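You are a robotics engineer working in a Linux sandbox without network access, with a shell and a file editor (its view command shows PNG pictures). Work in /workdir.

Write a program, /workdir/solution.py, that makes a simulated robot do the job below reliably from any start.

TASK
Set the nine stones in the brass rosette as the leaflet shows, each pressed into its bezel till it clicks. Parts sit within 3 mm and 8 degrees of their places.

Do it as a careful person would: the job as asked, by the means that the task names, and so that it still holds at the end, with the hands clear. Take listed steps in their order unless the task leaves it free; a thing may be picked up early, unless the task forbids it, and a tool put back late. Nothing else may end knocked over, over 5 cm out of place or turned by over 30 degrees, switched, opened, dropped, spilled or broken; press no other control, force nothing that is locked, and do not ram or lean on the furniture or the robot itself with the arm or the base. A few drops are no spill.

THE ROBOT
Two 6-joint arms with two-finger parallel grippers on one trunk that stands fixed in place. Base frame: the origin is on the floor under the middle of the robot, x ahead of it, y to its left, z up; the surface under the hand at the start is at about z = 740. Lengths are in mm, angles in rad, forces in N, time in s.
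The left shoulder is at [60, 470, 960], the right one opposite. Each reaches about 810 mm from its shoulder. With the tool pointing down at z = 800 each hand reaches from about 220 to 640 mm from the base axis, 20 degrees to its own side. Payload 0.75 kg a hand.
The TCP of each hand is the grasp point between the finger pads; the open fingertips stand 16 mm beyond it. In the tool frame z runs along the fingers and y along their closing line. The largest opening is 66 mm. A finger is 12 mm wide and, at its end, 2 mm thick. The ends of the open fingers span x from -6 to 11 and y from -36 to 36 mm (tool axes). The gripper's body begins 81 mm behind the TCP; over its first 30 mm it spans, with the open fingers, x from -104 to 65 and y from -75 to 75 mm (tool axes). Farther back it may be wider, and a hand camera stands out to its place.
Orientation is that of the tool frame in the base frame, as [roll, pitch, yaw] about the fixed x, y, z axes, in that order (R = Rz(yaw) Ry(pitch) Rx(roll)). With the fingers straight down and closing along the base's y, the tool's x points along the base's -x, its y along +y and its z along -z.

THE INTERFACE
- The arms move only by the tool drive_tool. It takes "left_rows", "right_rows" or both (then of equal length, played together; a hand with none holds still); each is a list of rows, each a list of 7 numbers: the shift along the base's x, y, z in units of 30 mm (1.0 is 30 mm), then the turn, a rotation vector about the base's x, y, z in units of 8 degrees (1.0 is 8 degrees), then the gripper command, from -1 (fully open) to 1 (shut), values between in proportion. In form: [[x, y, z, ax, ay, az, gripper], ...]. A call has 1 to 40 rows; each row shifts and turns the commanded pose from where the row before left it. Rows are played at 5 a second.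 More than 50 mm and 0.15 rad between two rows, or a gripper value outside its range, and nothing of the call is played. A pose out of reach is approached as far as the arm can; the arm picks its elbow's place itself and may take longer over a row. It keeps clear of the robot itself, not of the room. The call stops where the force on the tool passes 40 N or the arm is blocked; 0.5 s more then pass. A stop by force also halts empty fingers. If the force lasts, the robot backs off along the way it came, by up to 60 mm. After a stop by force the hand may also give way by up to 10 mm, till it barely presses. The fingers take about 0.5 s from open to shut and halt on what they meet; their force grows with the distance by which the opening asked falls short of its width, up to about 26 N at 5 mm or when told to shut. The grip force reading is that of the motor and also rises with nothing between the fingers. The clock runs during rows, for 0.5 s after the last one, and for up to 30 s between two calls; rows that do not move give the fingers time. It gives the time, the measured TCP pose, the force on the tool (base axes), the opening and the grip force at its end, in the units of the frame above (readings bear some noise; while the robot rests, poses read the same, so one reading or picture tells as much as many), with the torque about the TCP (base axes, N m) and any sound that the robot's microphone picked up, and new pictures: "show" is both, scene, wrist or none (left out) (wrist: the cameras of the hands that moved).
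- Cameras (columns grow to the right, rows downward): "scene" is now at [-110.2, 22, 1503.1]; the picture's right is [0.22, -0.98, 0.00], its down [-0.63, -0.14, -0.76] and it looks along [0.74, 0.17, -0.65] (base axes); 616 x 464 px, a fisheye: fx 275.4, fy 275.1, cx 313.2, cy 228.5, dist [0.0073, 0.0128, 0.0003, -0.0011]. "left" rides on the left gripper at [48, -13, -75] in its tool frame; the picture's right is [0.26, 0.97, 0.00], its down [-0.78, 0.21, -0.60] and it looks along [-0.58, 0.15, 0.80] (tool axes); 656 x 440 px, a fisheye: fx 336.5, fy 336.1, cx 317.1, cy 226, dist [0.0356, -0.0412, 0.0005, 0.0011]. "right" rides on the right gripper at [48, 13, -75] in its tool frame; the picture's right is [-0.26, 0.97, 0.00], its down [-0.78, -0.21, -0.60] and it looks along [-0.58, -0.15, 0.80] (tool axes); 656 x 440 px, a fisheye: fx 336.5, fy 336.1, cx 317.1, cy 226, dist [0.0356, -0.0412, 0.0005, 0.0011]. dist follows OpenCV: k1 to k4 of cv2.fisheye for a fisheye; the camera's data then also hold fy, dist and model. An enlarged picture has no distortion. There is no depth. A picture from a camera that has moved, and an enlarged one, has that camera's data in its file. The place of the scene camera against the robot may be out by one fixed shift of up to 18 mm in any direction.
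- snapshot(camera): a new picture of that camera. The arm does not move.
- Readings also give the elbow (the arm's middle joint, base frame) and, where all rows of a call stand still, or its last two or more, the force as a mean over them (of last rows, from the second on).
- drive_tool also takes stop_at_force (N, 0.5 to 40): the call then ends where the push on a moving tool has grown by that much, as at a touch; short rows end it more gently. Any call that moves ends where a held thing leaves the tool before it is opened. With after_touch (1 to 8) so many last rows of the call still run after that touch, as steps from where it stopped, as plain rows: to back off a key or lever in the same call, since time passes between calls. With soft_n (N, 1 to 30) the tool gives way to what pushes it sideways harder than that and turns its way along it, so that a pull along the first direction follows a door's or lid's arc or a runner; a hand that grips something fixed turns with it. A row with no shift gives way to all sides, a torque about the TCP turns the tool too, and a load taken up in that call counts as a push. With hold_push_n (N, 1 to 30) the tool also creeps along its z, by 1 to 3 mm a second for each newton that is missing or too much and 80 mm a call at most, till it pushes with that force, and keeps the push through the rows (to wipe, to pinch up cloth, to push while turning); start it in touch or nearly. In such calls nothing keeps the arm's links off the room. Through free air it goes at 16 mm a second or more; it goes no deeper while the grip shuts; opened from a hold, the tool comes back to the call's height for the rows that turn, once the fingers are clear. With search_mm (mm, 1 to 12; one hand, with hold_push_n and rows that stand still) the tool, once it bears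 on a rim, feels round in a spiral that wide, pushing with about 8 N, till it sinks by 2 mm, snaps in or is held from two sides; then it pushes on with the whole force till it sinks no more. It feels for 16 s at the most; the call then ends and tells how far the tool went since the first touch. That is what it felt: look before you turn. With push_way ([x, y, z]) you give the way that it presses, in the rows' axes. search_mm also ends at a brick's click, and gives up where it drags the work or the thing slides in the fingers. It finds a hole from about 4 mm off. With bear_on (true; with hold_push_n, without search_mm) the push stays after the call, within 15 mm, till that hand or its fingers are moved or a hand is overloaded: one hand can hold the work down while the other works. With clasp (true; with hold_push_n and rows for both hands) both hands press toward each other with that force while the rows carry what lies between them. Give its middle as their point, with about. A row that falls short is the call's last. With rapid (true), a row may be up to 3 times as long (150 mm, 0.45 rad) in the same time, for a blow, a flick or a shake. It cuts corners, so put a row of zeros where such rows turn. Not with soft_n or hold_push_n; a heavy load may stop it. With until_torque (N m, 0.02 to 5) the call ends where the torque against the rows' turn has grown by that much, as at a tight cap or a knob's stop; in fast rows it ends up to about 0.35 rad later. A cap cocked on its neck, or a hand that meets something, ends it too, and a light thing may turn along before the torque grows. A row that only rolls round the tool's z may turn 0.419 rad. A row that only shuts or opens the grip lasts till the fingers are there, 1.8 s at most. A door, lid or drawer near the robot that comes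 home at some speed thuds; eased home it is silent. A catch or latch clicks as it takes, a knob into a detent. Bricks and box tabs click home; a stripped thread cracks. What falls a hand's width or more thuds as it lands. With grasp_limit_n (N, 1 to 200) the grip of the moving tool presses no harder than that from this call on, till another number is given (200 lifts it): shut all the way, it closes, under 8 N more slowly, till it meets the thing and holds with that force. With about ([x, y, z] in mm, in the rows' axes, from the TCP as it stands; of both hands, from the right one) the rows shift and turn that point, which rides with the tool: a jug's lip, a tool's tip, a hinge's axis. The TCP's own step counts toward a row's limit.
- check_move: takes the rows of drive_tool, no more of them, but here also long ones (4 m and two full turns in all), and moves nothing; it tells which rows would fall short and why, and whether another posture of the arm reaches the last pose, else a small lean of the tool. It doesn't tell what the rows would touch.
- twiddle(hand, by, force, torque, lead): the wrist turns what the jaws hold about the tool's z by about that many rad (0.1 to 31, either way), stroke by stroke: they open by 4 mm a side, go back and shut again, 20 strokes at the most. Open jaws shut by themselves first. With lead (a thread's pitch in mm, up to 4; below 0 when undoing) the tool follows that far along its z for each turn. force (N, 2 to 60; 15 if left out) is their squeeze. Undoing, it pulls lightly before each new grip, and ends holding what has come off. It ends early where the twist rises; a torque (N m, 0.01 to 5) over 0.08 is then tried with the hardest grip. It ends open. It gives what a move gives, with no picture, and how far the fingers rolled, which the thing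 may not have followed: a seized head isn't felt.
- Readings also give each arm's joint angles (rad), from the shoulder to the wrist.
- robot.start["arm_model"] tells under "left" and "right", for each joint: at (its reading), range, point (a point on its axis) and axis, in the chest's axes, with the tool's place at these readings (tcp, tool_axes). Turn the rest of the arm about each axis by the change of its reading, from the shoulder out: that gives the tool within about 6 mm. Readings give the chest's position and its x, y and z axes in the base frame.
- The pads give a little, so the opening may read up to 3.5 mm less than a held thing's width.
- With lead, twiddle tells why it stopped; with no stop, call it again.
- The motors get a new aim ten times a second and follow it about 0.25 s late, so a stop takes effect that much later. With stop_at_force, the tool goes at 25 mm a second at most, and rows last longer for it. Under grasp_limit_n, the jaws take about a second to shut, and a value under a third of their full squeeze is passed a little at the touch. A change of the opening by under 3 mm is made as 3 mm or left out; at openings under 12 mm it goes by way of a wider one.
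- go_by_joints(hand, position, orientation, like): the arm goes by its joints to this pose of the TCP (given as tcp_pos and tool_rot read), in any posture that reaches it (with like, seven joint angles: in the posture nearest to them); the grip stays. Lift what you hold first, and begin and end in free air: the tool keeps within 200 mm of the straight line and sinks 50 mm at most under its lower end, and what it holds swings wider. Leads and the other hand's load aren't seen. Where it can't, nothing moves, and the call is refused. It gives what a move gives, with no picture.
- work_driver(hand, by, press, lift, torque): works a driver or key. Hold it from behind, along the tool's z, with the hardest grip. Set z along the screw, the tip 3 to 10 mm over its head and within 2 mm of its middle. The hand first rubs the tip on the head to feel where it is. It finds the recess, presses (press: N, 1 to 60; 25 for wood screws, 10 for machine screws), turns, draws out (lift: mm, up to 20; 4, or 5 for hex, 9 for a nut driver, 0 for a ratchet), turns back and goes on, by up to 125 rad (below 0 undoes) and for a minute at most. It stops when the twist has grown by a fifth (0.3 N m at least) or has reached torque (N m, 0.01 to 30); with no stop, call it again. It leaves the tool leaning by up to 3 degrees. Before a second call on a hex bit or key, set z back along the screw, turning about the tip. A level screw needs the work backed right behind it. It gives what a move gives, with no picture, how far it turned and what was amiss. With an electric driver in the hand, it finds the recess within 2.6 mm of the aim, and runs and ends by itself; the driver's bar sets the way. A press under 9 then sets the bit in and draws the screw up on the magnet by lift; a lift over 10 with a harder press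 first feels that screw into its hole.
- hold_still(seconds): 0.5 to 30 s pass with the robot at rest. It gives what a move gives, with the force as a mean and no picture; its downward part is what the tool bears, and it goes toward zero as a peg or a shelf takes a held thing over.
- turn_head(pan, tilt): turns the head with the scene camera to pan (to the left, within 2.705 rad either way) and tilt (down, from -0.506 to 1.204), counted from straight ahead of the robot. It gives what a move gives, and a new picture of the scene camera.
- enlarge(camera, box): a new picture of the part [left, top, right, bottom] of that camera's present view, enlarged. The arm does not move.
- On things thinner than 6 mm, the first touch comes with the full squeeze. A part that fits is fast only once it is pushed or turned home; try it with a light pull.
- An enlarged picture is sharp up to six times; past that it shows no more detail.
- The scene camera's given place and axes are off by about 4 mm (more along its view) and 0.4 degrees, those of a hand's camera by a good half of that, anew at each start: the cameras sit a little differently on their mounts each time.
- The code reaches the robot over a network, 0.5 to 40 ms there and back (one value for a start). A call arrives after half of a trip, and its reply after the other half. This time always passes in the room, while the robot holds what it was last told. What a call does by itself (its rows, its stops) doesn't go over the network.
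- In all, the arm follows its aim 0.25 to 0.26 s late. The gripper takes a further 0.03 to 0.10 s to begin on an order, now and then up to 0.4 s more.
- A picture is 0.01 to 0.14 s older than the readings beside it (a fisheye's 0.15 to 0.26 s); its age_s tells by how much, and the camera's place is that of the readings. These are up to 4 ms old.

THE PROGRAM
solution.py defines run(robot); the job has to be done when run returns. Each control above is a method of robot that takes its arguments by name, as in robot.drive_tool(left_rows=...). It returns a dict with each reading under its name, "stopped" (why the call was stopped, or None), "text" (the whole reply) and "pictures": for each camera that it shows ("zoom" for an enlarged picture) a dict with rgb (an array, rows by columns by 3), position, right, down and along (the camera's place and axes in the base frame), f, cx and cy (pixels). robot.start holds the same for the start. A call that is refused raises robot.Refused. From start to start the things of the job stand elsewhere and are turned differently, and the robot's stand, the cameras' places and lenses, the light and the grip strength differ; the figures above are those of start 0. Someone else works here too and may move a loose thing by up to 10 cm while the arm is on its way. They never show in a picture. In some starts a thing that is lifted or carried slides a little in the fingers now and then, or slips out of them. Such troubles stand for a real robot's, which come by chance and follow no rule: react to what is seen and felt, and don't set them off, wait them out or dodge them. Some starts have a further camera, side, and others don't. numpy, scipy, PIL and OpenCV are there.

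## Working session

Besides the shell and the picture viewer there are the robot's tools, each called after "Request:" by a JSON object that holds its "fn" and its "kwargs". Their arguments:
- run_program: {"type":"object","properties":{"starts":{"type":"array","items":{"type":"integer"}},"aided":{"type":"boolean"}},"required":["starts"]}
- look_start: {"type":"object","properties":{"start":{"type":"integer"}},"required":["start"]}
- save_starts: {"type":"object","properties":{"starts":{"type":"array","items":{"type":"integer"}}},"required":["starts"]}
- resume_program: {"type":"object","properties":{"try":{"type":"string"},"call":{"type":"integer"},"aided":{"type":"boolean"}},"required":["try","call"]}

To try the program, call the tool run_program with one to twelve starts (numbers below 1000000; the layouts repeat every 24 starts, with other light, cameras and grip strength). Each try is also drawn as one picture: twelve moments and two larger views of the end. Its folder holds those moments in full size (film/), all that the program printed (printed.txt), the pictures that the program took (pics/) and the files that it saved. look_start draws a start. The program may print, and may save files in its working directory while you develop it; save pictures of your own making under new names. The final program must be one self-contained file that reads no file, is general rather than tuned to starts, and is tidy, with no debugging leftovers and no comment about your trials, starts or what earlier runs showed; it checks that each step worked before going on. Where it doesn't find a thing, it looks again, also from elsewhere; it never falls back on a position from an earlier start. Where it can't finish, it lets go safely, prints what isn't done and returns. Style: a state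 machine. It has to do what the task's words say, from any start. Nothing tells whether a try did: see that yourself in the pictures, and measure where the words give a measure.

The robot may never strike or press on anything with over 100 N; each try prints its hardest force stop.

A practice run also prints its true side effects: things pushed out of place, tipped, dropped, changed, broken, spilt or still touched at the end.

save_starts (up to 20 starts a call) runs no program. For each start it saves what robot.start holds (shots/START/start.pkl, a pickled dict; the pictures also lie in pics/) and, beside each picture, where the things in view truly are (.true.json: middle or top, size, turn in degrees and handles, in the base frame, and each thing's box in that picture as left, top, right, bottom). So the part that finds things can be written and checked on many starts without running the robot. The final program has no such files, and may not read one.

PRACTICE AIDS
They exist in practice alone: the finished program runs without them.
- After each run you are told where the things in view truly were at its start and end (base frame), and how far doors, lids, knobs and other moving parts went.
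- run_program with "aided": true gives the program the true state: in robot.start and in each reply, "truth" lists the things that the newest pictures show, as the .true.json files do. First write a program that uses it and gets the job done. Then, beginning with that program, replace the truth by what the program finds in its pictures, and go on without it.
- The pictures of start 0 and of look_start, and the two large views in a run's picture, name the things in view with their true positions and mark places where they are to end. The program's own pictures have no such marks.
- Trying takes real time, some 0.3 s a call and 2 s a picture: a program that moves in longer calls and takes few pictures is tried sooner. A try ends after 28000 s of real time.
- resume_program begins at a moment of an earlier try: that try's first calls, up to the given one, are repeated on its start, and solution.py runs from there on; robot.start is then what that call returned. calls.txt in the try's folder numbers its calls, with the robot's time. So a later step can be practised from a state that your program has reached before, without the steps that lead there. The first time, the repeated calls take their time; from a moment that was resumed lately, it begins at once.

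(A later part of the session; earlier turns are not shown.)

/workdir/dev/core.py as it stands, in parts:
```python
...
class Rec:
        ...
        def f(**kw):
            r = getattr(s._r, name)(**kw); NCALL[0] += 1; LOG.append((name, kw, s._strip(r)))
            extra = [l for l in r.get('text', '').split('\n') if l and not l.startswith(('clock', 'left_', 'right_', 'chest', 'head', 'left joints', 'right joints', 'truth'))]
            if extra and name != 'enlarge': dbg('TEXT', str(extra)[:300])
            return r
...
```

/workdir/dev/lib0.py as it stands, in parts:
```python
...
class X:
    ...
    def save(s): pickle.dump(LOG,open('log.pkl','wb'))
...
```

View /workdir/pics/end051.png

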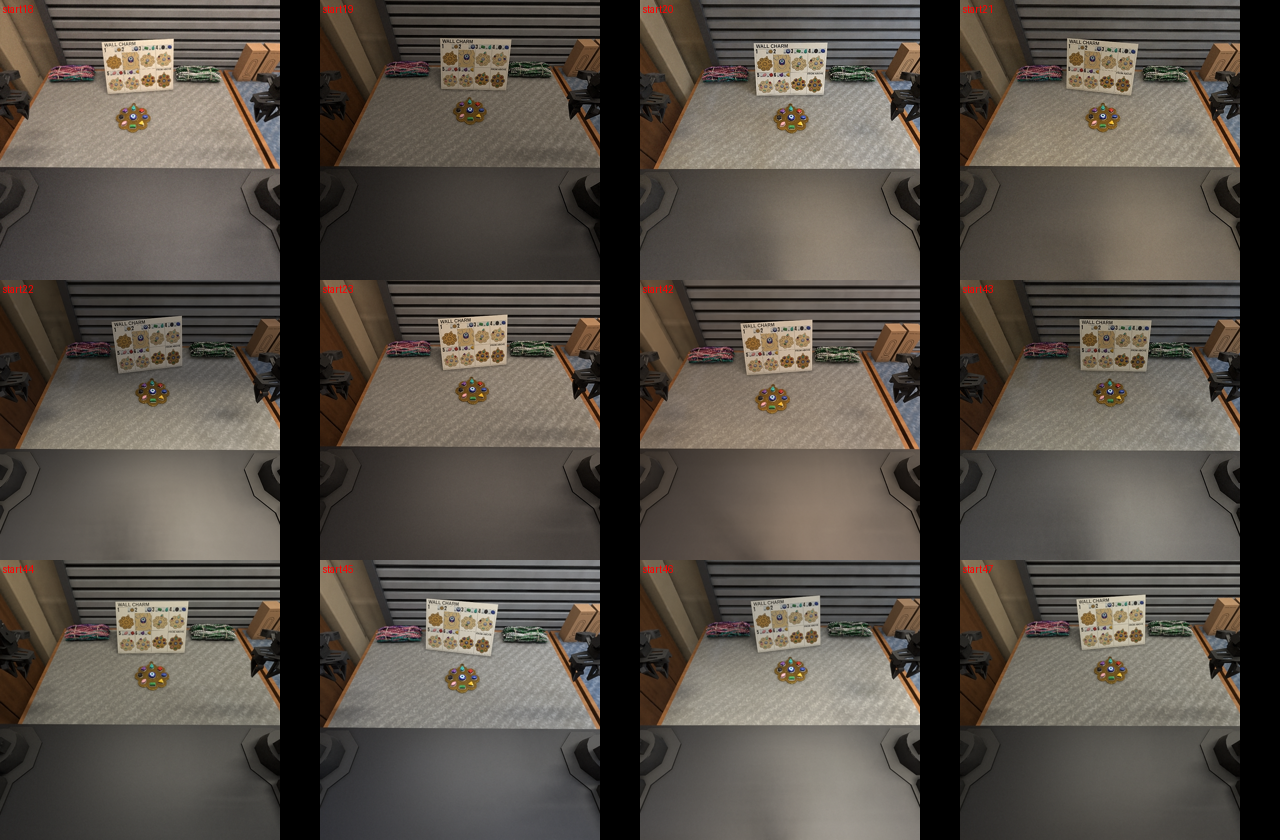

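```bash
cd /workdir && sed -n 1,166p dev/p4.py
```

```text
# ---------------------------------------------------------------- the table, seen from the head

BETWEEN_BEZELS = np.r_[ellipse(38, 38, 8), ellipse(75, 75, 8, np.pi / 8)]


def upright(pose):
    return frame(pose[:3, 3], about_z(yaw_of(pose)))


def apart(first, second):
    """Distance along the table, and turn, between two frames."""
    return length(first[:2, 3] - second[:2, 3]), abs(wrap(yaw_of(first) - yaw_of(second)))


class Scene:
    """The scene camera, and where each thing was last seen."""

    def __init__(self, robot):
        self.robot = robot
        self.pans = cycle((0.0, 0.3, -0.3))
        self.correction = np.eye(4)     # of the camera's given place
        self.lens = self.camera = None
        self.rosette = None
        self.leaflet = None
        self.deck = None        # the x of its edge
        self.loose = {}         # the pose of each stone that isn't set yet
        self.filled = []        # the stones that have clicked in
        self.doubtful = set()   # those that may have toppled
        self.upended = set()    # those thought to lie on their tops, which no picture tells from standing
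        self.shapes = {stone: stone for stone in STONES}    # as each was last seen
        self.tried = {stone: [] for stone in STONES}        # the grips, so that a further try can differ
        self.turn_head()

    def turn_head(self):
        self.lens = self.robot.turn_head(pan=next(self.pans), tilt=0.87)["pictures"]["scene"]
        self.camera = self.correction @ camera_of(self.lens)

    def stones(self):
        return {**self.loose, **{stone: self.rosette @ stone.seat for stone in self.filled}}

    def on_rosette(self, spots):
        return length(spots[..., :2] - self.rosette[:2, 3]) < ROSETTE_RADIUS + 2

    def is_hidden(self, spot):
        """Whether the scene camera may miss a stone there."""
        return self.on_rosette(spot) or spot[0] < self.deck + 50

    def before_leaflet(self):
        behind = apply(invert(self.leaflet), AREA)
        return (behind[..., 0] < 0) | (abs(behind[..., 1]) > LEAFLET_WIDTH / 2 + 100)

    def look(self, points):
        """An enlarged view that holds these points."""
        local = apply(invert(self.camera), np.reshape(points, (-1, 3)))
        off = length(local[:, :2]) + 1e-9
        pixels = self.lens["f"] * local[:, :2] * (np.arctan2(off, local[:, 2]) / off)[:, None]
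        half = max(np.ptp(pixels, axis=0).max() / 2, 52)
        middle = (pixels.min(0) + pixels.max(0)) / 2 + [self.lens["cx"], self.lens["cy"]]
        middle = np.clip(middle, half, np.array(self.lens["rgb"].shape[1::-1]) - half)
        box = [int(edge) for edge in (*(middle - half), *(middle + half))]
        return View(self.robot.enlarge(camera="scene", box=box)["pictures"]["zoom"], self.camera)

    def survey(self):
        """Brings the places of the rosette and of the stones on the table up to date."""
        overview = self.look(AREA[[0, 0, -1, -1], [0, -1, 0, -1]])
        self.find_rosette(overview)
        overview.camera = self.camera
        if self.leaflet is None:
            self.leaflet = find_leaflet(overview, self.rosette[:2, 3] + [200, 0])
            self.deck = find_deck(overview)
            dbg('deck', self.deck, self.rosette[0, 3] - 510)  #dbg
        allowed = self.before_leaflet() & ~self.on_rosette(AREA) & (AREA_X > self.deck + 20)
        spots = {stone: find_blobs(overview, stone, allowed) for stone in STONES if stone not in self.filled}
        self.loose = {stone: pose for stone, pose in self.loose.items() if self.is_hidden(pose[:2, 3])
                      or any(length(spot - pose[:2, 3]) < stone.radius for spot in spots.get(stone, ()))}
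        for stone in spots:
            if stone not in self.loose:
                self.find_stone(stone, spots[stone])

    def find_rosette(self, overview):
        if self.rosette is not None:
            fit = fit_rosette(overview, self.rosette, FLAT, 5, self.filled)
            distance, turn = apart(fit.pose, self.rosette)
            if fit.share > 0.5 and distance < 1 and turn < 0.7 * DEG:
                return
        guess = search_rosette(overview, on_table((480, 0)), 350, np.pi / 8)
        view = self.look(guess[:3, 3])
        first = self.rosette is None
        guess = search_rosette(view, guess, 16, 6 * DEG, (-20, -10, 0, 10, 20) if first else (0,))
        spread = (20, 20, 20, 0.01, 0.01, 0.1) if first else FLAT
        fit = max((fit_rosette(view, guess @ turned(k * np.pi / 4), spread, 4, self.filled) for k in range(8)),
                  key=lambda fit: fit.share)
        dbg('scene rosette', fit.share, to_vector(fit.pose) * MD)  #dbg
        if fit.share < 0.5:
            self.turn_head()
            raise Setback("the rosette isn't to be seen")
        self.rosette = on_table(fit.pose[:2, 3], yaw_of(fit.pose))
        if first:   # the rosette lies flat on the table, which corrects the camera's height and tilt
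            self.correction = self.rosette @ invert(fit.pose)
            self.camera = self.correction @ self.camera

    def follow_rosette(self, shift):
        """Finds the rosette again after a hand has dragged it by about this shift."""
        guess = on_table(self.rosette[:3, 3] + shift, yaw_of(self.rosette))
        view = self.look(guess[:3, 3])
        fit = fit_rosette(view, guess, FLAT, 6, self.filled)
        dbg('follow', fit.share, fit.count, to_vector(invert(guess) @ fit.pose) * MD, fit.pose[:2, 3], yaw_of(fit.pose) / DEG)  #dbg
        keep('rosette', view, guess=guess, pose=fit.pose, share=fit.share, filled=len(self.filled), solids=[], sight=FAR)  #dbg
        if fit.share < 0.35:
            raise Setback("the rosette doesn't follow the hand")
        self.rosette = on_table(fit.pose[:2, 3], yaw_of(fit.pose))

    def is_free(self, spot):
        return all(length(spot - pose[:2, 3]) > stone.radius for stone, pose in self.stones().items())

    def find_stone(self, stone, spots):
        best = 0.57
        for spot in filter(self.is_free, spots):
            guess = on_table(spot)
            view = self.look(guess[:3, 3])
            shape, fit = self.search(view, stone, guess, 12, (20, 20, 0.3, 0.01, 0.01, 1))
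            dbg('scene', stone.name, fit.share, to_vector(fit.pose) * MD)  #dbg
            keep('scene stone', view, stone=stone.name, shape=([stone] + stone.toppled).index(shape), guess=guess, pose=fit.pose, share=fit.share)  #dbg
            if fit.share > best:
                best = fit.share
                self.note(stone, shape, fit.pose)
            if best > 0.65:
                return

    def search(self, view, stone, guess, shift, spread):
        """Finds a stone; returns the shape that it shows, and that one's fit."""
        top, *sides = stone.toppled
        shapes = [top if stone in self.upended else stone, *(sides if stone in self.doubtful else ())]
        found = [(shape, search_stone(view, shape, guess, shift, spread)) for shape in shapes]
        dbg('  fallen', np.array([f.share for _, f in found]))  #dbg
        return max(found, key=lambda match: match[1].share + 0.08 * (match[0] is self.shapes[stone]))

    def note(self, stone, shape, pose):
        """Takes down a stone's place.  On the rosette it is put so high that a grip on it clears the rims."""
        floor = RIM_TOP + 1.5 - GRIP_HEIGHT if self.on_rosette(pose[:2, 3]) else 0
        self.loose[stone], self.shapes[stone] = raised(on_table(pose[:2, 3], yaw_of(pose)), floor), shape

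    def find_strays(self, stone, view, fingers):
        """Searches a hand's view for a stone, which may also lie on the rosette; gives (shape, fit) for each match."""
        def in_sight(points):
            return sample(hidden, view.pixels(np.eye(4), np.array(points, ndmin=3) + 9 * UP), 1) == 0

        hidden = view.cover(fingers, 2)
        allowed = self.before_leaflet() & in_sight(AREA)
        for other, pose in self.stones().items():
            allowed &= length(AREA[..., :2] - pose[:2, 3]) > other.radius + 3
        spots = [(self.rosette @ stone.seat)[:2, 3], *find_blobs(view, stone, allowed)]
        if stone is CITRINE:    # its colour doesn't stand out from the brass
            spots += list(apply(self.rosette, with_z(BETWEEN_BEZELS, 0))[:, :2])
        found = []
        for spot in spots:
            guess, spread = (raised(on_table(spot), 7), ASKEW) if self.on_rosette(spot) else (on_table(spot), STANDING)
            if in_sight(guess[:3, 3]):
                shape, fit = self.search(view, stone, guess, 15, spread)
                dbg('stray', stone.name, fit.share, fit.count, to_vector(fit.pose) * MD)  #dbg
                keep('stray', view, stone=stone.name, shape=([stone] + stone.toppled).index(shape), guess=guess, pose=fit.pose, share=fit.share)  #dbg
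                if fit.share > 0.55 and in_sight(fit.pose[:3, 3]) and self.is_free(fit.pose[:2, 3]):
                    found.append((shape, fit))
        return found
```

```bash
cd /workdir && cat runs/051_start18/pics/4_zoom.json 2>/dev/null | head -c 400 || true; ls runs/051_start18/pics | head -4; python3 - <<'E'
import glob,json,numpy as np,cv2
from PIL import Image,ImageDraw
ds=sorted(glob.glob('runs/051_*'))[:6]
M=Image.new('RGB',(3*430,2*560))
cx=[138,155,150,142,147,152]
for k,d in enumerate(ds):
    fs=sorted(glob.glob(d+'/pics/*.png'),key=lambda f:int(f.split('/')[-1].split('_')[0]))
    im=Image.open(fs[-1]).convert('RGB'); s=im.size[0]/280
    c=im.crop([int(v*s) for v in (cx[k]-41,31,cx[k]+41,138)]).resize((430,560),Image.LANCZOS)
    a=np.array(c).astype(float); a=np.clip(a*235/np.percentile(a,98),0,255).astype('uint8')
    M.paste(Image.fromarray(a),(k%3*430,k//3*560))
print(im.size)
M.save('pics/end051b.png')
E
```

```text
000_left.json
000_left.png
000_right.json
000_right.png
(616, 616)
```

View /workdir/pics/end051b.png

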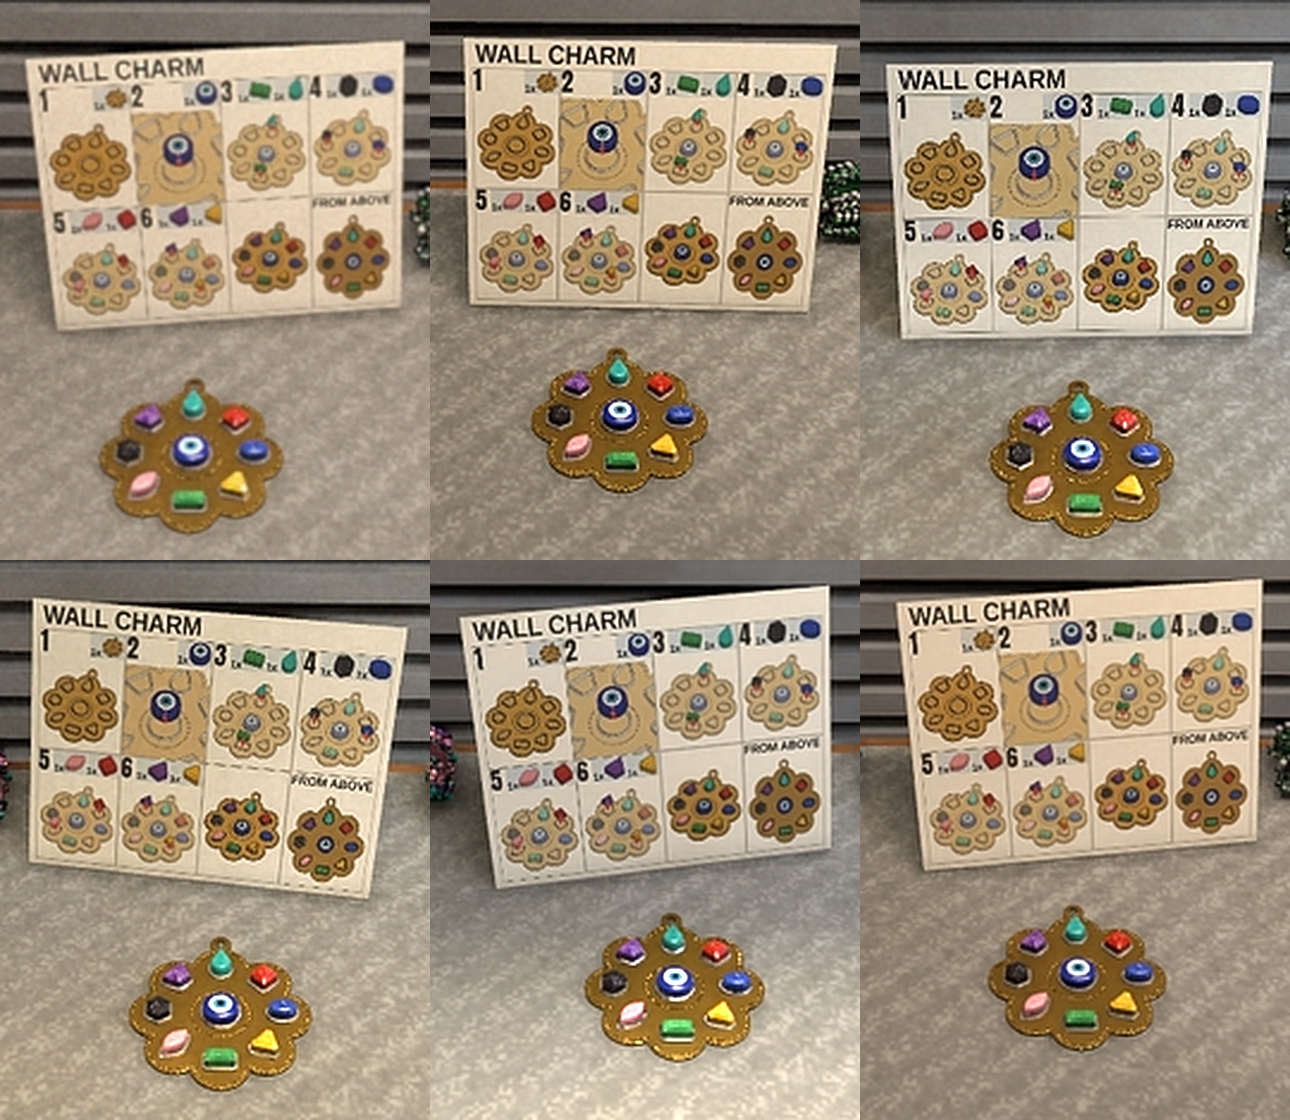

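```bash
cd /workdir && cmp solution.py runs/051_start47/solution.py && echo same; for p in "slid in the fingers" "left the tool" "isn't where it was|doesn't lie as it seemed" "its bezel" "doesn't follow" "All nine"; do echo "$p: $(cat runs/051_*/printed.txt | grep -cE "$p") times in $(grep -lE "$p" runs/051_*/printed.txt | wc -l) tries"; done
```

```text
same
slid in the fingers: 8 times in 5 tries
left the tool: 1 times in 1 tries
isn't where it was|doesn't lie as it seemed: 8 times in 6 tries
its bezel: 4 times in 3 tries
doesn't follow: 5 times in 1 tries
All nine: 12 times in 12 tries
```

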